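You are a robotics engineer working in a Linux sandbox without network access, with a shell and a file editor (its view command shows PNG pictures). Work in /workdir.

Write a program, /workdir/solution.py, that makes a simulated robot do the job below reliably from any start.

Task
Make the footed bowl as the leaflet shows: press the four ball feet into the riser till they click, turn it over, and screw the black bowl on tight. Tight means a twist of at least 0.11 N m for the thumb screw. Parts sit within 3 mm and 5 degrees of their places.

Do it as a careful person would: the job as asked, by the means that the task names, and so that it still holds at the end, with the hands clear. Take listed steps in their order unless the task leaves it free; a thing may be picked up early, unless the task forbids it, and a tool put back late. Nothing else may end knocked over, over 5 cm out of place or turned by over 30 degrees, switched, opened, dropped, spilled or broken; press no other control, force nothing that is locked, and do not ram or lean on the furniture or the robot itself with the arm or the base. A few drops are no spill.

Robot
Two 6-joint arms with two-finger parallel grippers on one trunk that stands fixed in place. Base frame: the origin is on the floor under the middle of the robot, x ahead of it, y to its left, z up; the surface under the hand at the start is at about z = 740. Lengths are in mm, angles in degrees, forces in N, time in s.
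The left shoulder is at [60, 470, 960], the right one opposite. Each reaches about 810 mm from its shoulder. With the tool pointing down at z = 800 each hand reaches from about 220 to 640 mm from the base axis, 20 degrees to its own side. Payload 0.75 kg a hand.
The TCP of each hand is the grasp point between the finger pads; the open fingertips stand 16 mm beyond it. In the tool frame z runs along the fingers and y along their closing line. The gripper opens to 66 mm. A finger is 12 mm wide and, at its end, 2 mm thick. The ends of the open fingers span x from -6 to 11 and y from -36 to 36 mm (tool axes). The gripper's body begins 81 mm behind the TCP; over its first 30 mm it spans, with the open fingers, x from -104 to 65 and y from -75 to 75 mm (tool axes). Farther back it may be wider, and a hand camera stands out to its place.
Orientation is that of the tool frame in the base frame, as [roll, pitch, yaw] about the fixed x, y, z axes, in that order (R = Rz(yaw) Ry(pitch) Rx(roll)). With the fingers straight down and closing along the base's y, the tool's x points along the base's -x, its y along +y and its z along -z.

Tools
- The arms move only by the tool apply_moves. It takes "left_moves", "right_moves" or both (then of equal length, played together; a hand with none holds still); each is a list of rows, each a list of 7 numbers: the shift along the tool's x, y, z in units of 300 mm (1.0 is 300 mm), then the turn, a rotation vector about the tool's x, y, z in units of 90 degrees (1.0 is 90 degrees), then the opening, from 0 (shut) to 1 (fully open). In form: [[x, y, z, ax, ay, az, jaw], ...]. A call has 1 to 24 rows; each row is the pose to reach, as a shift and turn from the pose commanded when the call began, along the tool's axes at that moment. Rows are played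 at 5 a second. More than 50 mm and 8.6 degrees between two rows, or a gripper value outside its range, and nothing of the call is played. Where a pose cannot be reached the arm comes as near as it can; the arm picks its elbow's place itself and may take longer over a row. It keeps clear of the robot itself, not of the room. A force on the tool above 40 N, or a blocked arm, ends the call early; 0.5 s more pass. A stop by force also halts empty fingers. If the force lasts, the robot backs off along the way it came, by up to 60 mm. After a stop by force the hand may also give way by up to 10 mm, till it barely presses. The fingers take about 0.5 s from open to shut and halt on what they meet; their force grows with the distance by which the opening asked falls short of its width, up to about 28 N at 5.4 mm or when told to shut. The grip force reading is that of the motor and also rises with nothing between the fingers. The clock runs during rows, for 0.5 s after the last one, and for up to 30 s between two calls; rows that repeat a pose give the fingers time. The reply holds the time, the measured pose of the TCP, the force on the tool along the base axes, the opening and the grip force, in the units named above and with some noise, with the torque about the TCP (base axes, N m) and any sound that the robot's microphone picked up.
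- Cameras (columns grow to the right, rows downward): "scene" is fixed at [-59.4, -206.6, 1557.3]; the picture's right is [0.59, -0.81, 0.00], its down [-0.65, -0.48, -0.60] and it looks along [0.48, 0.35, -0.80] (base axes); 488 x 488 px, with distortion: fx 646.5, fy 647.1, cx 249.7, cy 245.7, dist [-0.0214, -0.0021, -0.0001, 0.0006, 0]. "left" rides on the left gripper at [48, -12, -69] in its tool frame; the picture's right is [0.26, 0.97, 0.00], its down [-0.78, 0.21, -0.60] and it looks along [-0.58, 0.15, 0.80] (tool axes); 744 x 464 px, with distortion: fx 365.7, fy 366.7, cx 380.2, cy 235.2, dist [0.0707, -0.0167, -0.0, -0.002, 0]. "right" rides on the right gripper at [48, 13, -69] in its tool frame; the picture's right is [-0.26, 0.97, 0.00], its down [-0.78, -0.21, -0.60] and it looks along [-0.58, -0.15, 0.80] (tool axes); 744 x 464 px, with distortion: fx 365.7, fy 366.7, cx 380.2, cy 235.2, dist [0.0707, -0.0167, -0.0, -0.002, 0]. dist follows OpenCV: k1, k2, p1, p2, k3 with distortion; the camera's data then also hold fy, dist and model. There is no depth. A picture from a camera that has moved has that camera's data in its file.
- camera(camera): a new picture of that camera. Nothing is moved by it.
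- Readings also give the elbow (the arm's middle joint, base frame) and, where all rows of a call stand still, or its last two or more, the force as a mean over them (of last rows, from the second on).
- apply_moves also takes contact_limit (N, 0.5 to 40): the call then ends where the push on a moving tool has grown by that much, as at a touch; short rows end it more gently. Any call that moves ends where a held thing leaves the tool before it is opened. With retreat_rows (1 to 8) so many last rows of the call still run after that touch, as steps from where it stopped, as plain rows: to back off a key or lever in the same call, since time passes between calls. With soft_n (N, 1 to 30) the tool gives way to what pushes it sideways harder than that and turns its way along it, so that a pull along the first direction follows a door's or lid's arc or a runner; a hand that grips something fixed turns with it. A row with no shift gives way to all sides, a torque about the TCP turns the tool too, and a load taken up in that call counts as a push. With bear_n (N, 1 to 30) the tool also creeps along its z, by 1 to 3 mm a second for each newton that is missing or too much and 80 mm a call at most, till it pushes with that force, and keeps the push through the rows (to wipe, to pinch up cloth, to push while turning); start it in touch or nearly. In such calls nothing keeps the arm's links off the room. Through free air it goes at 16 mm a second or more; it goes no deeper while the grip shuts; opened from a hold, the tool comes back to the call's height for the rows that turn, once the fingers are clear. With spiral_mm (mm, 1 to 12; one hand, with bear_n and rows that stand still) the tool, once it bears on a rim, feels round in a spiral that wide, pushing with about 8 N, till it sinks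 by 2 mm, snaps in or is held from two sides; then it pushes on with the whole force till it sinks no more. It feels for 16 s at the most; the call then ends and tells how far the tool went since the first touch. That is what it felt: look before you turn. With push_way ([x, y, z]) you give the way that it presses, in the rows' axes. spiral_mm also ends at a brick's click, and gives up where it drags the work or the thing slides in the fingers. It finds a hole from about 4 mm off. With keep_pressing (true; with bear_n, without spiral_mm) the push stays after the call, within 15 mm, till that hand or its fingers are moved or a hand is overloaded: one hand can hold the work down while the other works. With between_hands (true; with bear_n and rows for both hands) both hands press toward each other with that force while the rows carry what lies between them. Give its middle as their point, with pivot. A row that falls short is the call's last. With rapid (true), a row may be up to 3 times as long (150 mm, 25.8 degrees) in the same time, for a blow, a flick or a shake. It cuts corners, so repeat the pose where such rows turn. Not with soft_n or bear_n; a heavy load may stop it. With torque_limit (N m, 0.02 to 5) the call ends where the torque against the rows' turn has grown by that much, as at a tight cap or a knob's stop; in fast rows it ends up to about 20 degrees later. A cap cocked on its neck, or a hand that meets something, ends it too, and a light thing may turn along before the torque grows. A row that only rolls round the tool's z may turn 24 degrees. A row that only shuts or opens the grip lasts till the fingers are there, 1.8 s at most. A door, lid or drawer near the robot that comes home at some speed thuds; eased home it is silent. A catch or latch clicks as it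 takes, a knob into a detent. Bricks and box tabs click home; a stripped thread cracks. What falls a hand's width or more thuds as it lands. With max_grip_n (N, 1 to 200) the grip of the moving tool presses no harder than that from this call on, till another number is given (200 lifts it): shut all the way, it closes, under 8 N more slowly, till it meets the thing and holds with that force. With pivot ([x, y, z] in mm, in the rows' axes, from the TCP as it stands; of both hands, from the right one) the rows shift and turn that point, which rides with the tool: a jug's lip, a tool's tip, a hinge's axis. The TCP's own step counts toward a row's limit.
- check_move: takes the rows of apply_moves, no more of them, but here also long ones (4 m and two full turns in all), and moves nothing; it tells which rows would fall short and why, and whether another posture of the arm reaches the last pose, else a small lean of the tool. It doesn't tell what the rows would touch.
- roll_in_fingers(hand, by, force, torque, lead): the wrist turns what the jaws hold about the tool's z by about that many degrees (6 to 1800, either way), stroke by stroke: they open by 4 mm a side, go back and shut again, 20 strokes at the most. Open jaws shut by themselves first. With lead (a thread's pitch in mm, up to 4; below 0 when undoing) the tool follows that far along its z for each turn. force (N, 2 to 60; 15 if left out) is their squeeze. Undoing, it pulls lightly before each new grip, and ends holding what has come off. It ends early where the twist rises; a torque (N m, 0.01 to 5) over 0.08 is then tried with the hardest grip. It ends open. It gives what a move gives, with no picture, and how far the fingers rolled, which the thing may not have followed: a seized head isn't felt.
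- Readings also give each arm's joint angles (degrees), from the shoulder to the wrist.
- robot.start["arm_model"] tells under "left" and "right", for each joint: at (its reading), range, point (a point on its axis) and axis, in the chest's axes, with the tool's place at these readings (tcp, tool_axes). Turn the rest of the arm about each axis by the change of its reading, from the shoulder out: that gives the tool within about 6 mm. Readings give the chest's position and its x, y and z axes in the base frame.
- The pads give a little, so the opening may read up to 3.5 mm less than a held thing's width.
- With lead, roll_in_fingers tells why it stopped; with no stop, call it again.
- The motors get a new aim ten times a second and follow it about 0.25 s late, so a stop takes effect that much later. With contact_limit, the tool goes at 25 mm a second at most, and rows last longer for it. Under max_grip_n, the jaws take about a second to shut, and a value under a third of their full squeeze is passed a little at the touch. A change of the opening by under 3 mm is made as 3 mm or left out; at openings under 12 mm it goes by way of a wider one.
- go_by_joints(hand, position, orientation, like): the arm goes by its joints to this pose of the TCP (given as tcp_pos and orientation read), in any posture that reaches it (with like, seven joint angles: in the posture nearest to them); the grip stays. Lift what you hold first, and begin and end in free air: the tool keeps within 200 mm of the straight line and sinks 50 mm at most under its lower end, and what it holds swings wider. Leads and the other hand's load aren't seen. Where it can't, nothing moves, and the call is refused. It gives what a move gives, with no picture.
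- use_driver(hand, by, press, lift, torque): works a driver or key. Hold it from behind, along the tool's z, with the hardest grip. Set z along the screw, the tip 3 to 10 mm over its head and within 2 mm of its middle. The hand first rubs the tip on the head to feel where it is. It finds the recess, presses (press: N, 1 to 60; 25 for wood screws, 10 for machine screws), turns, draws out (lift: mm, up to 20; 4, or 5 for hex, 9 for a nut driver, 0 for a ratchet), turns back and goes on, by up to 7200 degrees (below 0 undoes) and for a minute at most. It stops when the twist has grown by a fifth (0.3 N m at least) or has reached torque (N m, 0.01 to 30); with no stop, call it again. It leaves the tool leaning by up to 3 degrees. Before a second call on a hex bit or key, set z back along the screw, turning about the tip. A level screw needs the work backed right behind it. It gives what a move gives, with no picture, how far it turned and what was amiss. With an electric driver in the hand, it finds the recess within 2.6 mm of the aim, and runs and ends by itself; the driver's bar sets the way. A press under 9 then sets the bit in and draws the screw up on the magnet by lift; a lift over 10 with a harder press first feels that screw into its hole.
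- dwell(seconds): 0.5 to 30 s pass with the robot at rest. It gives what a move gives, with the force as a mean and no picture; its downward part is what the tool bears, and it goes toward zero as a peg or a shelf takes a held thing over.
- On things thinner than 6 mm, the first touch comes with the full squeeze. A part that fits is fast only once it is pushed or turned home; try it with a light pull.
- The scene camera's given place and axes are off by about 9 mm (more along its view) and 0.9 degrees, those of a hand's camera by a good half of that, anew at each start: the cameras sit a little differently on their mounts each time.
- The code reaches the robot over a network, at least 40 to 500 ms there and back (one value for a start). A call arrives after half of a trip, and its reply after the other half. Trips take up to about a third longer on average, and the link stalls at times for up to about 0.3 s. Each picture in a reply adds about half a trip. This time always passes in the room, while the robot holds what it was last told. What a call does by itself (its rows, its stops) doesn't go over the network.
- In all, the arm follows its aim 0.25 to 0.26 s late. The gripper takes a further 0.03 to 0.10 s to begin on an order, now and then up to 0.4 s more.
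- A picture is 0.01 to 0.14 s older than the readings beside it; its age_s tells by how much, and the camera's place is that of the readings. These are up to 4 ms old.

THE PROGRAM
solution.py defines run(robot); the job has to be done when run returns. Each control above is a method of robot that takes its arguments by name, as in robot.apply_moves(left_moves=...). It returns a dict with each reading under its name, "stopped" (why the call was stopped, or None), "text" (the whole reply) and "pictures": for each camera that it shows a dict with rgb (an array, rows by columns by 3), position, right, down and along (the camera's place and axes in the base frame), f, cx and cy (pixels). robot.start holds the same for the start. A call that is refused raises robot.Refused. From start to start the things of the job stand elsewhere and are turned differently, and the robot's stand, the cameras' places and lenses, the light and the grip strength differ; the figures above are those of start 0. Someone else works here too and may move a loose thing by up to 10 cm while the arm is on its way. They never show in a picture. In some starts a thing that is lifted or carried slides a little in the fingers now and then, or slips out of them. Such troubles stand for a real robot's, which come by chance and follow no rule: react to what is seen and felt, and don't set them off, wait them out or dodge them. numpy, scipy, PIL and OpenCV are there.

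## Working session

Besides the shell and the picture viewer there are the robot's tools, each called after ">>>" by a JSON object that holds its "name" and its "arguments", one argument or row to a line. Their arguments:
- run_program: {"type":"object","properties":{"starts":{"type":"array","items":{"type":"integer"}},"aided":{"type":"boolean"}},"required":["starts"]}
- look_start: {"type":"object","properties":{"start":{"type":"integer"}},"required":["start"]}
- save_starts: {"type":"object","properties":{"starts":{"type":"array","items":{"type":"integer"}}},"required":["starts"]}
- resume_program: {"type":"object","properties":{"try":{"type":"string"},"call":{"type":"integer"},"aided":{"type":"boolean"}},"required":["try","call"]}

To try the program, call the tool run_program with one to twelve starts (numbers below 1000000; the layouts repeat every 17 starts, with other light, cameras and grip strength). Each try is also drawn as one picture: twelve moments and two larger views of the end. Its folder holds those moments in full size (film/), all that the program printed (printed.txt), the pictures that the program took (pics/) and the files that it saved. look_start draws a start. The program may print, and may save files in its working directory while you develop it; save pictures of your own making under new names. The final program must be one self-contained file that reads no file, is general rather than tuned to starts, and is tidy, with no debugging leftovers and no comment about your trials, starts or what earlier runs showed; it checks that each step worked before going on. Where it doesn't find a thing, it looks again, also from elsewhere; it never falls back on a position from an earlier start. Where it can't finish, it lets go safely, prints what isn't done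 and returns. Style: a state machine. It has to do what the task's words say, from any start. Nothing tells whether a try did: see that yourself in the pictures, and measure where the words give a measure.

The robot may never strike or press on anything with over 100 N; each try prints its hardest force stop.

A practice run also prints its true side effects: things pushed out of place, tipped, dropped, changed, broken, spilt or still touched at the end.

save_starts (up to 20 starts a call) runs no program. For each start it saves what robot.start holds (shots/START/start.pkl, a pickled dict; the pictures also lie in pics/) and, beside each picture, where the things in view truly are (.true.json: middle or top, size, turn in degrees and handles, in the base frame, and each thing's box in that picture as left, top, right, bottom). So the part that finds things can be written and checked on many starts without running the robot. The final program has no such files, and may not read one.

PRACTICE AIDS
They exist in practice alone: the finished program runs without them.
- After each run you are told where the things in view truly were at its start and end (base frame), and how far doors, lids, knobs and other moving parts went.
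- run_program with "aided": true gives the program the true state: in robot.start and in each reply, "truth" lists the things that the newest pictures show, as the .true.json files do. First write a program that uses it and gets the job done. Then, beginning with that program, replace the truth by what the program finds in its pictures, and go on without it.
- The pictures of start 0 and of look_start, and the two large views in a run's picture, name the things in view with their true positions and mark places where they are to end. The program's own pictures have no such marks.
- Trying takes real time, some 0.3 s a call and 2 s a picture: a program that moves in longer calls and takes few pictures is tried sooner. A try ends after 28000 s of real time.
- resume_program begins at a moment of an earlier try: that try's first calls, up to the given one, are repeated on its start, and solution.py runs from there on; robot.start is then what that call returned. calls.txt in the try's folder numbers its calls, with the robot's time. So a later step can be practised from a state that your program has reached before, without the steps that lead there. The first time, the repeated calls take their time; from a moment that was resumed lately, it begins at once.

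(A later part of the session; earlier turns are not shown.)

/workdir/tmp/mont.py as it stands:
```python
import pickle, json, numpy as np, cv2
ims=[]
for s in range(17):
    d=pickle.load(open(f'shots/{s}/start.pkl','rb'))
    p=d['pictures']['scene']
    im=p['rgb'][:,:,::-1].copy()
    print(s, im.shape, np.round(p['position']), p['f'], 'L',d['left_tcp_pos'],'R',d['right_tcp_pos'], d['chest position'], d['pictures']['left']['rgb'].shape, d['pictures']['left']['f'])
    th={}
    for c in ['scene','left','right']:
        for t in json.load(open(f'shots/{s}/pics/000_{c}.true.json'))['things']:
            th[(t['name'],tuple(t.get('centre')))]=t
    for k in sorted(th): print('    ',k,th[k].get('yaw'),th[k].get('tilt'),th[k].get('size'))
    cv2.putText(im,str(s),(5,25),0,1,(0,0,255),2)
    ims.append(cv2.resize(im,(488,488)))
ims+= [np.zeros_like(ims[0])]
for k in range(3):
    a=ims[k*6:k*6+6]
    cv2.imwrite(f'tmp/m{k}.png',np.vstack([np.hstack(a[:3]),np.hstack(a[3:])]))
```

View /workdir/tmp/m0.png

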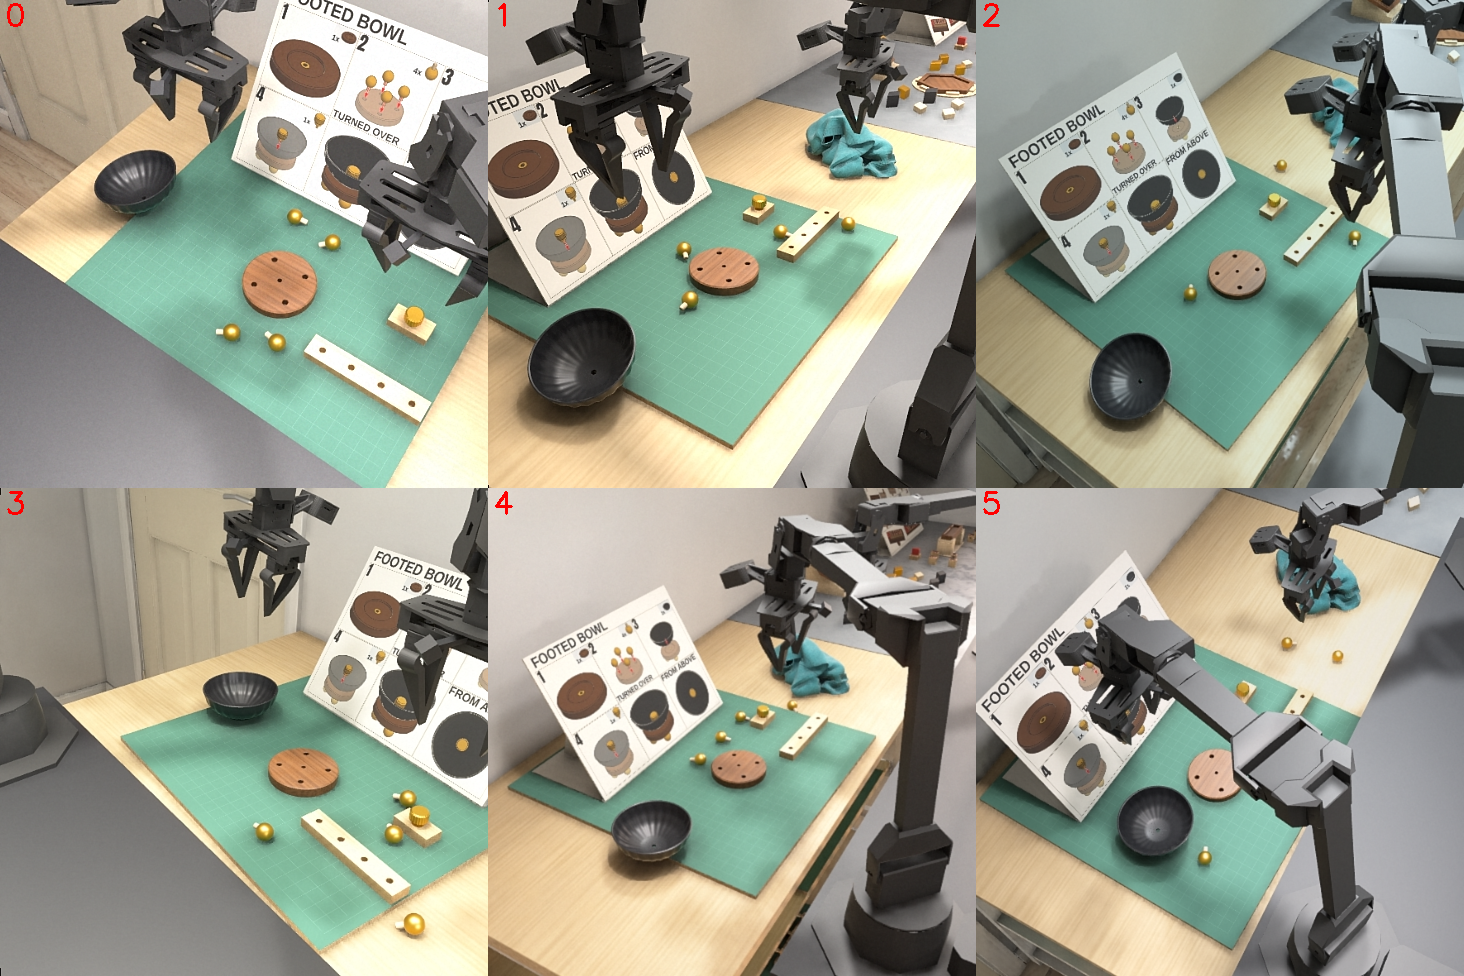

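View /workdir/tmp/m1.png

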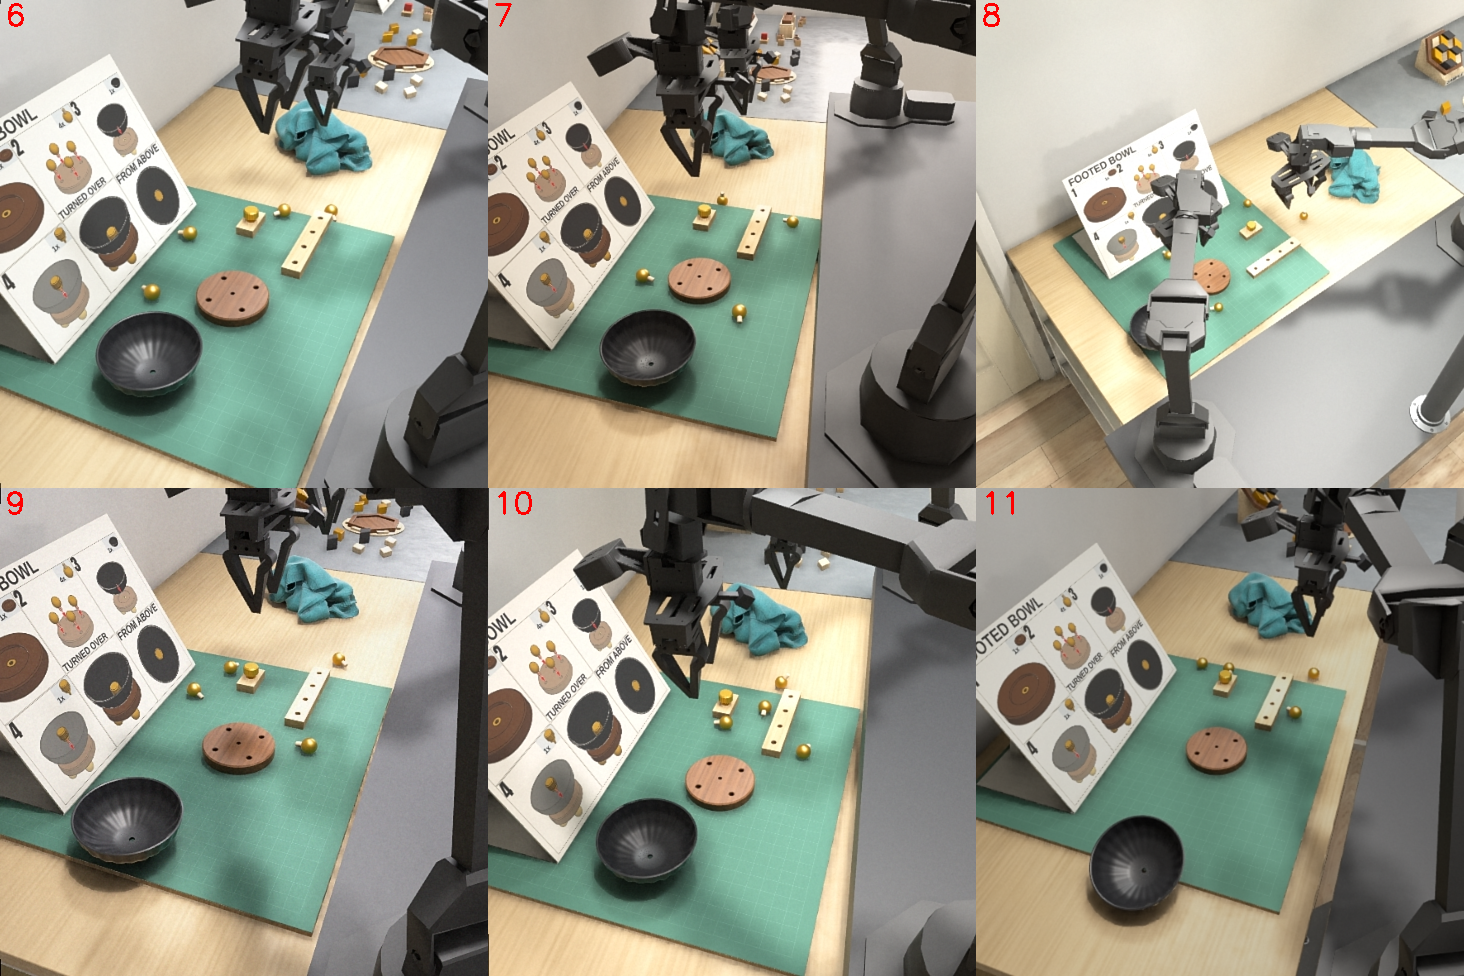

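View /workdir/tmp/m2.png

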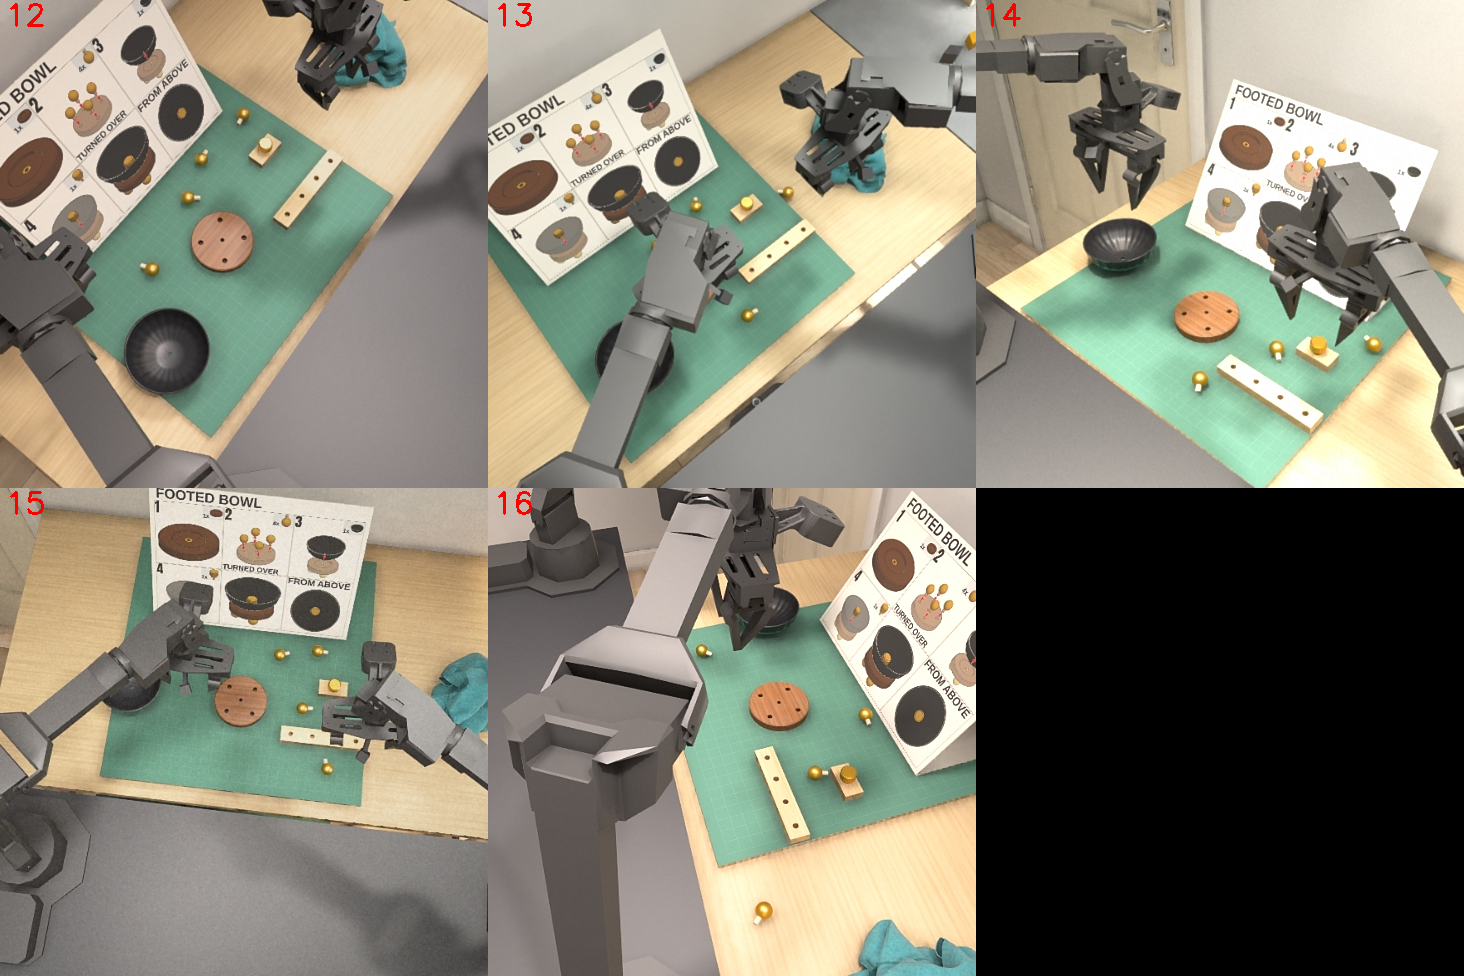

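```bash
cd /workdir; cat > solution.py <<'E'
import time, os, sys, numpy as np
def run(robot):
    print(os.getcwd(), os.listdir('.'), os.path.exists('/workdir/tmp/mont.py'), [a for a in dir(robot) if not a.startswith('__')])
    print(robot.start.keys())
    t=time.time()
    r=robot.apply_moves(left_moves=[[0,0,0.1,0,0,0,1],[0,0,0.2,0,0,0,1]])
    print(time.time()-t, r.keys(), r['text'], r['pictures'].keys(), type(r['pictures']))
    print(r.get('truth'))
    t=time.time()
    r=robot.apply_moves(left_moves=[[0,0,0.1,0,0,0,0.5]])
    print(time.time()-t, r['time'], r['left_tcp_pos'], r['pictures'].keys())
    t=time.time()
    r=robot.camera(camera='left')
    print(time.time()-t, r.keys(), r['text'], r['pictures'].keys())
    t=time.time()
    r=robot.dwell(seconds=0.5)
    print(time.time()-t, r['text'], r['pictures'].keys())
    r=robot.check_move(left_moves=[[-2,0,0,0,0,0,0.5]])
    print(r)
    r=robot.go_by_joints(hand='left',position=[380,200,930],orientation=[180,0,140])
    print(r['text'])
    r=robot.apply_moves(left_moves=[[0,0,0,0,0,0,0]]*3)
    print(r['text'])
    r=robot.camera(camera='left')
    r=robot.camera(camera='scene')
E
```

```text
(no output)
```

>>> {"name": "run_program", "arguments": {
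  "starts": [0],
  "aided": true
}}

```text
start 0: the program ran to its end; ended at 6 s after 9 calls; force stops 0; side effects: none; picture: runs/003_start0/film.png
truly, at the start (base frame, mm): round riser middle [387.0, 65.0, 758.0], turned -89.0 degrees; black bowl middle [400.0, 348.0, 771.0], turned -84.0 degrees; ball foot middle [506.0, 110.0, 760.0], turned -142.0 degrees; ball foot middle [493.0, 44.0, 759.0], turned 54.0 degrees; ball foot middle [304.0, 17.0, 760.0], turned 138.0 degrees; ball foot middle [277.0, 77.0, 760.0], turned 179.0 degrees; thumb screw middle [439.0, -125.0, 770.0], turned -89.0 degrees; bowl project board middle [477.0, 66.0, 752.0], turned -89.0 degrees; bowl leaflet middle [651.0, 68.0, 882.0], turned -89.0 degrees; teal t-shirt middle [428.0, -489.0, 772.0], its own corners (two of the hem, then the upper outer ends) [[403.0, -516.0, 741.0], [413.0, -457.0, 741.0], [398.0, -398.0, 741.0], [472.0, -533.0, 741.0]], the middle of its top edge [443.0, -465.0, 801.0], 19% lying open
truly, at the end (base frame, mm): round riser middle [387.0, 65.0, 758.0], turned -89.0 degrees; black bowl middle [400.0, 348.0, 771.0], turned -84.0 degrees; ball foot middle [506.0, 110.0, 760.0], turned -142.0 degrees; ball foot middle [493.0, 44.0, 759.0], turned 54.0 degrees; ball foot middle [304.0, 17.0, 760.0], turned 138.0 degrees; ball foot middle [277.0, 77.0, 760.0], turned 179.0 degrees; thumb screw middle [439.0, -125.0, 770.0], turned -89.0 degrees; bowl project board middle [477.0, 66.0, 752.0], turned -89.0 degrees; bowl leaflet middle [651.0, 68.0, 882.0], turned -89.0 degrees; teal t-shirt middle [428.0, -489.0, 772.0], its own corners (two of the hem, then the upper outer ends) [[403.0, -516.0, 741.0], [413.0, -457.0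, 741.0], [398.0, -398.0, 741.0], [472.0, -533.0, 741.0]], the middle of its top edge [443.0, -465.0, 801.0], 19% lying open
25.0, 25.0, 34.0], 'yaw': 138.0, 'tilt': 81, 'foot_top_z': [742.0, 778.0]}, {'name': 'ball foot', 'centre': [277.0, 77.0, 760.0], 'size': [25.0, 25.0, 34.0], 'yaw': 179.0, 'tilt': 81, 'foot_top_z': [742.0, 778.0]}, {'name': 'thumb screw', 'centre': [439.0, -125.0, 770.0], 'size': [26.0, 26.0, 34.0], 'yaw': -89.0, 'tilt': 180, 'foot_top_z': [753.0, 787.0]}, {'name': 'bowl project board', 'centre': [477.0, 66.0, 752.0], 'size': [535.0, 560.0, 25.0], 'yaw': -89.0, 'tilt': 0, 'foot_top_z': [740.0, 765.0]}, {'name': 'bowl leaflet', 'centre': [651.0, 68.0, 882.0], 'size': [420.0, 193.0, 265.0], 'yaw': -89.0, 'tilt': 0, 'foot_top_z': [749.0, 1014.0]}, {'name': 'teal t-shirt', 'centre': [428.0, -489.0, 772.0], 'corners': [[306.0, -468.0, 741.0], [395.0, -577.0, 758.0], [537.0, -504.0, 769.0], [414.0, -379.0, 753.0]], 'top_z': 838.0, 'own_corners': [[403.0, -516.0, 741.0], [413.0, -457.0, 741.0], [398.0, -398.0, 741.0], [472.0, -533.0, 741.0]], 'lies_open': 0.19, 'neck': [443.0, -465.0, 801.0]}], 'pictures': {}}
time: 4.5
left_tcp_pos: [377.3, 198.8, 927.1]
left_orientation: [180.0, -0.7, 140.1]
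left_wrist_force: [-0.2, -0.4, 1.7]
left_moment: [0.03, 0.02, 0.04]
left_width: 33.0
left_grip_force: 0.1
left_joint angles: [40.5, 15.8, 0.0, 94.8, 0.0, 70.2, 0.6]
left_elbow: [166.2, 380.1, 1232.0]
right_tcp_pos: [325.5, -136.7, 1029.6]
right_orientation: [-179.2, -0.8, -179.8]
right_wrist_force: [1.8, 1.4, 0.7]
right_moment: [0.0, 0.0, -0.03]
right_width: 66.0
right_grip_force: 0.0
right_joint angles: [51.4, 14.0, 0.0, 77.5, 0.1, 89.7, 51.2]
right_elbow: [141.1, -368.0, 1237.1]
chest position: [-0.0, 0.1, 960.1]
chest axes: [[1.0, 0.0, 0.0], [0.0, 1.0, 0.0], [0.0, 0.0, 1.0]]
time: 5.9
left_tcp_pos: [377.4, 199.3, 925.9]
left_orientation: [-180.0, -0.9, 139.9]
left_wrist_force: [-1.1, 0.3, 0.2]
left_mean force: [-0.32, -0.29, 1.17]
left_moment: [-0.04, -0.09, 0.03]
left_width: 0.0
left_grip_force: 21.8
left_joint angles: [40.5, 16.0, 0.0, 94.8, 0.0, 70.2, 0.4]
left_elbow: [166.1, 379.1, 1231.9]
right_tcp_pos: [325.4, -136.8, 1029.6]
right_orientation: [-179.2, -0.8, -179.8]
right_wrist_force: [0.1, 1.5, 1.4]
right_mean force: [0.81, 1.1, 0.44]
right_moment: [-0.06, 0.01, 0.0]
right_width: 66.0
right_grip_force: 0.0
right_joint angles: [51.4, 14.0, 0.0, 77.5, 0.1, 89.7, 51.2]
right_elbow: [141.1, -368.0, 1237.1]
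left joints allow a turn about the tool's z of: [170.0, -170.0]
chest position: [-0.0, 0.1, 960.1]
chest axes: [[1.0, 0.0, 0.0], [0.0, 1.0, 0.0], [0.0, 0.0, 1.0]]
```

```bash
cd /workdir; ls -R runs/003_start0; cat runs/003_start0/calls.txt | cut -c1-300; cut -c1-900 runs/003_start0/printed.txt | grep -v -E "^(right_|chest|left_elbow|left_moment)" | head -60
```

```text
runs/003_start0:
calls.txt
film
film.png
pics
printed.txt
solution.py

runs/003_start0/film:
00_0s.png
01_0s.png
02_6s.png
03_6s.png
04_6s.png
05_6s.png
06_6s.png
07_6s.png
08_6s.png
09_6s.png
10_6s.png
11_6s.png

runs/003_start0/pics:
000_left.json
000_left.png
000_right.json
000_right.png
000_scene.json
000_scene.png
003_left.json
003_left.png
009_left.json
009_left.png
010_scene.json
010_scene.png
1 1.0 s apply_moves
2 1.8 s apply_moves
3 1.9 s camera
4 3.0 s dwell
5 3.1 s check_move
6 4.5 s go_by_joints
7 5.9 s apply_moves
8 6.0 s camera
9 6.1 s camera
/workdir/runs/003_start0 ['.link', 'solution.py', 'printed.txt', 'pics'] True ['Refused', '_answer', '_n', 'start']
dict_keys(['stopped', 'text', 'time', 'left_tcp_pos', 'left_orientation', 'left_wrist_force', 'left_moment', 'left_width', 'left_grip_force', 'left_joint angles', 'left_elbow', 'right_tcp_pos', 'right_orientation', 'right_wrist_force', 'right_moment', 'right_width', 'right_grip_force', 'right_joint angles', 'right_elbow', 'chest position', 'chest axes', 'truth', 'pictures', 'arm_model'])
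0.66880202293396 dict_keys(['stopped', 'text', 'time', 'left_tcp_pos', 'left_orientation', 'left_wrist_force', 'left_moment', 'left_width', 'left_grip_force', 'left_joint angles', 'left_elbow', 'right_tcp_pos', 'right_orientation', 'right_wrist_force', 'right_moment', 'right_width', 'right_grip_force', 'right_joint angles', 'right_elbow', "left joints allow a turn about the tool's z of", 'chest position', 'chest axes', 'truth', 'pictures']) time: 1.0
left_tcp_pos: [370.7, 195.6, 978.0]
left_orientation: [179.5, -0.5, 179.9]
left_wrist_force: [0.7, 0.8, 0.6]
left_width: 66.0
left_grip_force: 0.1
left_joint angles: [41.5, 12.5, 0.0, 89.4, -0.1, 78.8, 41.4]
left joints allow a turn about the tool's z of: [210.0, -130.0]
[{'name': 'round riser', 'centre': [387.0, 65.0, 758.0], 'size': [110.0, 110.0, 18.0], 'yaw': -89.0, 'tilt': 0, 'foot_top_z': [749.0, 767.0]}, {'name': 'black bowl', 'centre': [400.0, 348.0, 771.0], 'size': [136.0, 136.0, 50.0], 'yaw': -84.0, 'tilt': 14, 'foot_top_z': [729.0, 813.0]}, {'name': 'ball foot', 'centre': [506.0, 110.0, 760.0], 'size': [25.0, 25.0, 34.0], 'yaw': -142.0, 'tilt': 81, 'foot_top_z': [742.0, 778.0]}, {'name': 'ball foot', 'centre': [493.0, 44.0, 759.0], 'size': [25.0, 25.0, 34.0], 'yaw': 54.0, 'tilt': 66, 'foot_top_z': [736.0, 782.0]}, {'name': 'ball foot', 'centre': [304.0, 17.0, 760.0], 'size': [25.0, 25.0, 34.0], 'yaw': 138.0, 'tilt': 81, 'foot_top_z': [742.0, 778.0]}, {'name': 'ball foot', 'centre': [277.0, 77.0, 760.0], 'size': [25.0, 25.0, 34.0], 'yaw': 179.0, 'tilt': 81, 'foot_top_z': [742.0, 778.0]}, {'name': 'thumb screw', 'centre': [439.0, -125.0, 770.0],
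0.5211837291717529 1.8 [370.8, 195.6, 947.2] dict_keys([])
0.7551941871643066 dict_keys(['stopped', 'text', 'taken', 'truth', 'pictures']) taken dict_keys(['left'])
0.6545238494873047 time: 3.0
left_tcp_pos: [371.0, 195.6, 946.2]
left_orientation: [179.4, -0.5, -180.0]
left_wrist_force: [-0.4, 0.4, 1.1]
left_mean force: [0.18, -0.2, 1.11]
left_width: 33.0
left_grip_force: 0.0
left_joint angles: [41.5, 14.2, 0.0, 93.3, -0.1, 73.3, 41.4]
{'stopped': None, 'text': 'left hand would fall short: row 1 (row 1: the arm is stretched; short by 405.0 mm and 0.0 degrees; no clear posture reaches the last pose from here)', 'left hand would fall short': 'row 1 (row 1: the arm is stretched; short by 405.0 mm and 0.0 degrees; no clear posture reaches the last pose from here)', 'truth': [{'name': 'round riser', 'centre': [387.0, 65.0, 758.0], 'size': [110.0, 110.0, 18.0], 'yaw': -89.0, 'tilt': 0, 'foot_top_z': [749.0, 767.0]}, {'name': 'black bowl', 'centre': [400.0, 348.0, 771.0], 'size': [136.0, 136.0, 50.0], 'yaw': -84.0, 'tilt': 14, 'foot_top_z': [729.0, 813.0]}, {'name': 'ball foot', 'centre': [506.0, 110.0, 760.0], 'size': [25.0, 25.0, 34.0], 'yaw': -142.0, 'tilt': 81, 'foot_top_z': [742.0, 778.0]}, {'name': 'ball foot', 'centre': [493.0, 44.0, 759.0], 'size': [25.0, 25.0, 34.0], 'yaw': 54.0, 'tilt': 66, 'foot_top_z': [736.0, 782
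time: 4.5
left_tcp_pos: [377.3, 198.8, 927.1]
left_orientation: [180.0, -0.7, 140.1]
left_wrist_force: [-0.2, -0.4, 1.7]
left_width: 33.0
left_grip_force: 0.1
left_joint angles: [40.5, 15.8, 0.0, 94.8, 0.0, 70.2, 0.6]
time: 5.9
left_tcp_pos: [377.4, 199.3, 925.9]
left_orientation: [-180.0, -0.9, 139.9]
left_wrist_force: [-1.1, 0.3, 0.2]
left_mean force: [-0.32, -0.29, 1.17]
left_width: 0.0
left_grip_force: 21.8
left_joint angles: [40.5, 16.0, 0.0, 94.8, 0.0, 70.2, 0.4]
left joints allow a turn about the tool's z of: [170.0, -170.0]
```

View /workdir/runs/003_start0/pics/009_left.png

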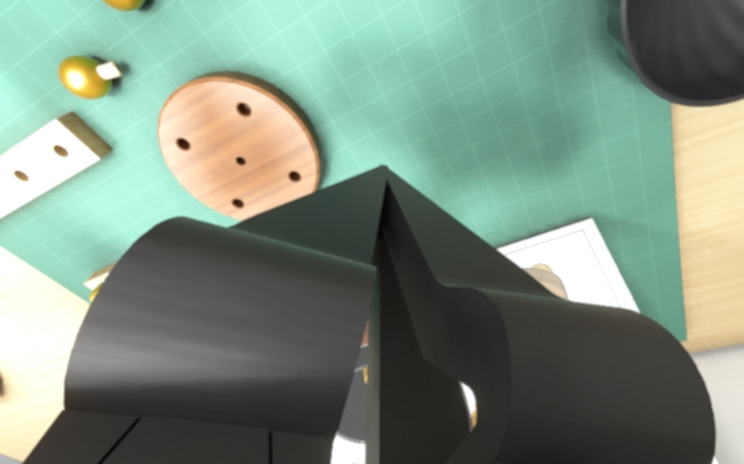

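View /workdir/runs/003_start0/film.png

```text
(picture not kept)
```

```bash
mkdir -p /workdir/dev; cd /workdir; cat > dev/kin.py <<'E'
import numpy as np
from scipy.spatial.transform import Rotation as Rot
SIGN={'left':-1.0,'right':1.0}
SH={'left':np.array([60.,470.,960.]),'right':np.array([60.,-470.,960.])}
LO=np.array([-175,-104,2,-175,-105,-175.]);HI=np.array([175,70,178,175,126,175.])
def rx(a):
    c,s=np.cos(np.radians(a)),np.sin(np.radians(a));return np.array([[1,0,0],[0,c,-s],[0,s,c]])
def ry(a):
    c,s=np.cos(np.radians(a)),np.sin(np.radians(a));return np.array([[c,0,s],[0,1,0],[-s,0,c]])
def rz(a):
    c,s=np.cos(np.radians(a)),np.sin(np.radians(a));return np.array([[c,-s,0],[s,c,0],[0,0,1]])
def rpy(o): return rz(o[2])@ry(o[1])@rx(o[0])
def to_rpy(R): return Rot.from_matrix(R).as_euler('xyz',degrees=True)
def rv(R): return Rot.from_matrix(R).as_rotvec(degrees=True)
def ev(v): return Rot.from_rotvec(v,degrees=True).as_matrix()
def unit(v): v=np.asarray(v,float); return v/np.linalg.norm(v)
def fk(side,q,full=False):
    s=SIGN[side]
    R1=rz(s*q[0]); e=SH[side]+R1@ry(q[1])@[60,0,300]
    R3=R1@ry(q[1]+q[2]-90); w=e+R3@[300,0,0]
    R=R3@rx(s*q[3])@ry(q[4])@rx(s*q[5])@ry(90)
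    p=w+200*R[:,2]
    return (p,R,e,w) if full else (p,R)
L1=np.hypot(60,300);A1=np.degrees(np.arctan2(60,300))
def ik(side,p,R,near=None):
    s=SIGN[side]; w=p-200*R[:,2]-SH[side]
    d=np.linalg.norm(w)
    if d>L1+300-1e-6 or d<60: return None
    h=np.degrees(np.arctan2(w[1],w[0])); r=np.hypot(w[0],w[1])
    a=np.degrees(np.arctan2(r,w[2]))-np.degrees(np.arccos((L1**2+d*d-300**2)/(2*L1*d)))
    b=180-np.degrees(np.arccos((L1**2+300**2-d*d)/(2*L1*300)))
    q2=a-A1;q3=b+A1
    M=(rz(h)@ry(q2+q3-90)).T@R@ry(-90)
    out=[]
    for f in (1,-1):
        q5=f*np.degrees(np.arccos(np.clip(M[0,0],-1,1)))
        q4=np.degrees(np.arctan2(f*M[1,0],-f*M[2,0])); q6=np.degrees(np.arctan2(f*M[0,1],f*M[0,2]))
        out.append(np.array([s*h,q2,q3,s*q4,q5,s*q6]))
    if near is None: return out[0]
    return min(out,key=lambda q:np.abs(q-near).max())
def q6(r,side): a=r[side+'_joint angles']; return np.array(a[:2]+a[3:])
def toolR(heading,tilt,roll=0):
    return rz(heading)@ry(180-tilt)@rz(roll)
E
cat > dev/rig.py <<'E'
import numpy as np, pickle
from kin import *
class Rig:
    def __init__(s,robot):
        s.robot=robot; s.r=robot.start; s.log=[]; s.cmd={}; s.jaw={}
        for a in SH:
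            s.cmd[a]=s.pose(a); s.jaw[a]=min(1,s.r[a+'_width']/66)
        s.truth=robot.start.get('truth')
    def pose(s,a): return np.array(s.r[a+'_tcp_pos']),rpy(s.r[a+'_orientation'])
    def q(s,a): return q6(s.r,a)
    def take(s,r,kind,**k):
        if 'left_tcp_pos' in r: s.r=r
        if r.get('truth'): s.truth=r['truth']
        s.log.append(dict(kind=kind,r=r,cmd=dict(s.cmd),last={x:y for x,y in s.r.items() if x not in('pictures','truth')},**k)); return r
    def joints(s,a,p,R,like=None):
        k={} if like is None else dict(like=[float(x) for x in list(like[:2])+[0]+list(like[2:])])
        r=s.robot.go_by_joints(hand=a,position=[float(x) for x in p],orientation=[float(x) for x in to_rpy(R)],**k)
        s.cmd[a]=(np.array(p,float),R); return s.take(r,'joints',a=a)
    def rows(s,a,poses,jaw=None,**k):
        if jaw is not None: s.jaw[a]=jaw
        p0,R0=s.cmd[a]
        rows=[[*map(float,R0.T@(p-p0)/300),*map(float,rv(R0.T@R)/90),float(s.jaw[a])] for p,R in poses]
        r=s.robot.apply_moves(**{a+'_moves':rows},**k)
        s.cmd[a]=poses[-1]
        s.take(r,'rows',a=a,k=k)
        if r['stopped'] or 'bear_n' in k: s.cmd[a]=s.pose(a)
        return r
    def line(s,a,p,R=None,jaw=None,step=30,rstep=7,hold=1,**k):
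        p0,R0=s.cmd[a]; p=np.array(p,float)
        if R is None: R=R0
        w=rv(R0.T@R); n=max(1,int(np.ceil(max(np.linalg.norm(p-p0)/step,np.linalg.norm(w)/rstep))))
        P=[(p0+(p-p0)*i/n,R0@ev(w*i/n)) for i in range(1,n+1)]+[(p,R)]*hold
        for i in range(0,len(P),24):
            r=s.rows(a,P[i:i+24],jaw,**k)
            if r['stopped']: break
        return r
    def grip(s,a,jaw,n=3,**k): return s.rows(a,[s.cmd[a]]*n,jaw,**k)
    def pic(s,c,**k):
        r=s.robot.camera(camera=c); s.take(r,'pic',c=c,**k); return r['pictures'][c]
    def dwell(s,t=.5): return s.take(s.robot.dwell(seconds=t),'dwell')
    def save(s): pickle.dump(s.log,open('log.pkl','wb'))
    def thing(s,n): return [t for t in s.truth if t['name']==n]
E
python3 - <<'E'
import sys; sys.path.insert(0,'/workdir/dev')
from kin import *
import pickle
for s in (0,1,5):
    d=pickle.load(open(f'/workdir/shots/{s}/start.pkl','rb'))
    for a in SH:
        q=np.array(d['arm_model'][a]['at']); q=np.delete(q,2)
        p,R=fk(a,q); print(p.round(1),d[a+'_tcp_pos'],to_rpy(R).round(1),d[a+'_orientation'],(ik(a,p,R)-q).round(3))
print(toolR(0,0).round(2), toolR(0,30).round(2))
E
cat > solution.py <<'E'
import sys; sys.path.insert(0,'/workdir/dev')
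from rig import *
def run(robot):
    g=Rig(robot); np.set_printoptions(precision=2,suppress=True)
    ris=np.array(g.thing('round riser')[0]['centre']); a='left'
    g.joints('right',[250,-420,1000],toolR(0,0))
    hd=np.degrees(np.arctan2(*(ris-SH[a])[1::-1]))
    f=rz(hd)[:,0]; l=rz(hd)[:,1]
    rng=np.random.default_rng(1)
    for tilt,roll,dh,h,df,dl in [(0,0,0,160,40,0),(0,0,0,100,30,0),(0,0,0,50,20,0),(0,45,0,60,0,0),(0,90,0,60,0,0),(0,-45,0,60,0,0),(0,-90,0,60,0,0),(0,-160,0,60,0,0),
          (-20,0,0,80,-10,0),(-35,0,0,80,-30,0),(20,0,0,60,0,0),(40,0,0,50,-20,0),(40,0,30,50,-20,0),(40,0,-30,50,-20,0),(35,160,0,60,0,0),(35,0,80,60,-20,-20),(35,0,-80,60,-20,20),
          (0,0,0,120,0,100),(0,0,0,120,-60,-100),(0,0,0,100,30,0)]:
        R=toolR(hd+dh,tilt,roll); p=ris+[0,0,h]+df*f+dl*l
        q=ik(a,p,R)
        if q is None: print('no ik'); continue
        try: r=g.joints(a,p,R,q)
        except robot.Refused as e: print(e); continue
        q1=g.q(a); g.dwell(1)
        print(q,'dq',q1-q,g.q(a)-q,'dp',g.pose(a)[0]-p,g.r['left_wrist_force'])
        g.pic(a)
    # small steps
    p,R=g.cmd[a]
    for d in [[0,0,2]]*6+[[0,0,-2]]*8+[2*f]*6+[-2*f]*8+[2*l]*6+[-2*l]*8:
        p=p+d; g.line(a,p,R,hold=0); print(np.array(d),'dq',g.q(a)-ik(a,p,R),'dp',g.pose(a)[0]-p,g.pose(a)[0],g.r['left_wrist_force'])
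    g.save()
E
```

```text
[ 370.3  195.2 1030.5] [370.1, 195.5, 1031.0] [179.1  -0.9 179.8] [179.1, -0.9, 179.9] [ 0. -0. -0.  0.  0. -0.]
[ 325.6 -136.8 1029.4] [325.3, -137.1, 1029.8] [-179.    -0.9 -179.7] [-179.0, -0.8, -179.8] [-0. -0. -0.  0.  0. -0.]
[ 413.9  419.4 1037.9] [413.5, 419.3, 1038.1] [179.9  -1.3 179.9] [179.9, -1.2, -180.0] [-0. -0.  0. -0.  0. -0.]
[347.4 -49.8 960. ] [347.2, -50.1, 960.6] [-178.9   -0.9 -179.5] [-178.9, -0.8, -179.6] [ 0. -0. -0.  0.  0.  0.]
[ 457.1  339.3 1020.8] [456.8, 339.3, 1021.1] [179.6  -1.1 179.8] [179.6, -1.1, 179.9] [ 0. -0.  0.  0.  0. -0.]
[345.8 -61.  960.5] [345.8, -61.2, 960.9] [-179.    -0.9 -179.4] [-179.0, -0.8, -179.5] [ 0. -0. -0.  0.  0.  0.]
[[-1.  0.  0.]
 [ 0.  1.  0.]
 [-0.  0. -1.]] [[-0.87  0.    0.5 ]
 [ 0.    1.    0.  ]
 [-0.5   0.   -0.87]]
```

>>> {"name": "run_program", "arguments": {
  "starts": [0],
  "aided": true
}}

```text
start 0: the program ran to its end; ended at 108 s after 100 calls; force stops 0; side effects: none; picture: runs/004_start0/film.png
truly, at the start (base frame, mm): round riser middle [387.0, 65.0, 758.0], turned -89.0 degrees; black bowl middle [400.0, 348.0, 771.0], turned -84.0 degrees; ball foot middle [506.0, 110.0, 760.0], turned -142.0 degrees; ball foot middle [493.0, 44.0, 759.0], turned 54.0 degrees; ball foot middle [304.0, 17.0, 760.0], turned 138.0 degrees; ball foot middle [277.0, 77.0, 760.0], turned 179.0 degrees; thumb screw middle [439.0, -125.0, 770.0], turned -89.0 degrees; bowl project board middle [477.0, 66.0, 752.0], turned -89.0 degrees; bowl leaflet middle [651.0, 68.0, 882.0], turned -89.0 degrees; teal t-shirt middle [428.0, -489.0, 772.0], its own corners (two of the hem, then the upper outer ends) [[403.0, -516.0, 741.0], [413.0,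 -457.0, 741.0], [398.0, -398.0, 741.0], [472.0, -533.0, 741.0]], the middle of its top edge [443.0, -465.0, 801.0], 19% lying open
truly, at the end (base frame, mm): round riser middle [340.0, 54.0, 758.0], turned -131.0 degrees; black bowl middle [400.0, 348.0, 771.0], turned -84.0 degrees; ball foot middle [506.0, 110.0, 760.0], turned -141.0 degrees; ball foot middle [493.0, 44.0, 759.0], turned 55.0 degrees; ball foot middle [292.0, 11.0, 760.0], turned 172.0 degrees; ball foot middle [266.0, 72.0, 760.0], turned -160.0 degrees; thumb screw middle [439.0, -125.0, 770.0], turned -89.0 degrees; bowl project board middle [477.0, 66.0, 752.0], turned -89.0 degrees; bowl leaflet middle [651.0, 68.0, 882.0], turned -89.0 degrees; teal t-shirt middle [428.0, -489.0, 772.0], its own corners (two of the hem, then the upper outer ends) [[403.0, -516.0, 741.0], [413.0, -457.0, 741.0], [398.0, -398.0, 741.0], [472.0, -533.0, 741.0]], the middle of its top edge [443.0, -465.0, 801.0], 19% lying open
.7] [2.2, -3.1, -0.6]
[-1.26  1.56 -0.  ] dq [ 0.02  2.21  0.22 -0.   -0.03  0.1 ] dp [ -3.42   4.31 -21.8 ] [406.2  41.3 832.2] [3.3, -5.4, -1.4]
[-1.26  1.56 -0.  ] dq [ 0.02  2.45 -0.1  -0.    0.15  0.1 ] dp [ -2.96   3.95 -22.2 ] [405.4  42.5 831.8] [4.1, -4.7, -0.7]
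[-1.26  1.56 -0.  ] dq [ 0.02  2.27 -0.09 -0.    0.11  0.1 ] dp [ -3.1   4.1 -21.1] [404.   44.2 832.9] [4.1, -4.8, -0.6]
[-1.26  1.56 -0.  ] dq [ 0.02  2.19  0.04 -0.    0.17  0.1 ] dp [ -3.35   4.24 -21.1 ] [402.5  45.9 832.9] [4.8, -5.1, -0.4]
[-1.26  1.56 -0.  ] dq [ 0.02  2.39 -0.31  0.    0.32  0.1 ] dp [ -2.89   3.79 -20.4 ] [401.7  47.  833.6] [3.2, -5.9, -0.9]
[-1.26  1.56 -0.  ] dq [ 0.02  2.39 -0.44  0.    0.36  0.1 ] dp [ -2.73   3.73 -20.6 ] [400.6  48.5 833.4] [3.9, -4.6, -1.9]
[1.56 1.26 0.  ] dq [ 0.23  2.29 -0.14 -0.    0.25  0.21] dp [ -4.59   2.77 -20.7 ] [400.3  48.8 833.3] [3.8, -4.3, -0.8]
[1.56 1.26 0.  ] dq [ 0.34  2.29 -0.14 -0.    0.25  0.22] dp [ -5.85   1.72 -20.7 ] [400.6  49.  833.3] [3.5, -4.2, -0.2]
[1.56 1.26 0.  ] dq [ 0.35  2.28 -0.13 -0.    0.25  0.23] dp [ -5.2    2.06 -20.6 ] [402.8  50.6 833.4] [2.8, -3.6, -1.1]
[1.56 1.26 0.  ] dq [ 0.26  2.17  0.28 -0.   -0.06  0.14] dp [ -5.76   3.   -21.3 ] [403.8  52.8 832.7] [4.4, -4.5, -0.6]
[1.56 1.26 0.  ] dq [ 0.37  2.17  0.3  -0.    0.14  0.25] dp [ -6.31   2.75 -21.  ] [404.8  53.8 833. ] [1.8, -1.0, -0.8]
[1.56 1.26 0.  ] dq [ 0.28  2.06  0.32 -0.    0.03  0.16] dp [ -6.17   2.79 -20.5 ] [406.5  55.1 833.5] [3.1, -4.5, -0.8]
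[-1.56 -1.26 -0.  ] dq [ 0.07  2.07  0.4  -0.   -0.06 -0.05] dp [ -4.41   4.25 -20.7 ] [406.7  55.3 833.3] [3.7, -4.8, -1.4]
[-1.56 -1.26 -0.  ] dq [-0.14  2.07  0.38 -0.   -0.06 -0.26] dp [ -2.86   5.5  -20.6 ] [406.7  55.3 833.4] [0.9, -2.2, -0.4]
[-1.56 -1.26 -0.  ] dq [-0.35  1.98  0.37 -0.   -0.05 -0.47] dp [ -1.3    6.76 -20.4 ] [406.7  55.3 833.6] [2.5, -1.9, -1.3]
[-1.56 -1.26 -0.  ] dq [-0.36  1.99  0.46 -0.   -0.05 -0.38] dp [ -1.15   7.12 -20.3 ] [405.3  54.4 833.7] [1.8, -2.6, -0.5]
[-1.56 -1.26 -0.  ] dq [-0.27  1.99  0.46 -0.   -0.05 -0.39] dp [ -1.59   6.67 -20.1 ] [403.3  52.7 833.9] [2.5, -2.1, -0.8]
[-1.56 -1.26 -0.  ] dq [-0.38  1.99  0.46  0.   -0.04 -0.5 ] dp [ -0.83   7.33 -20.1 ] [402.5  52.1 833.9] [1.8, -1.5, -1.2]
[-1.56 -1.26 -0.  ] dq [-0.39  1.89  0.46  0.   -0.05 -0.51] dp [ -0.68   7.39 -20.  ] [401.1  50.9 834. ] [1.2, -1.9, 0.0]
[-1.56 -1.26 -0.  ] dq [-0.4   1.89  0.46  0.   -0.15 -0.42] dp [ -1.22   6.94 -20.  ] [399.   49.2 834. ] [1.7, -2.2, -0.6]
```

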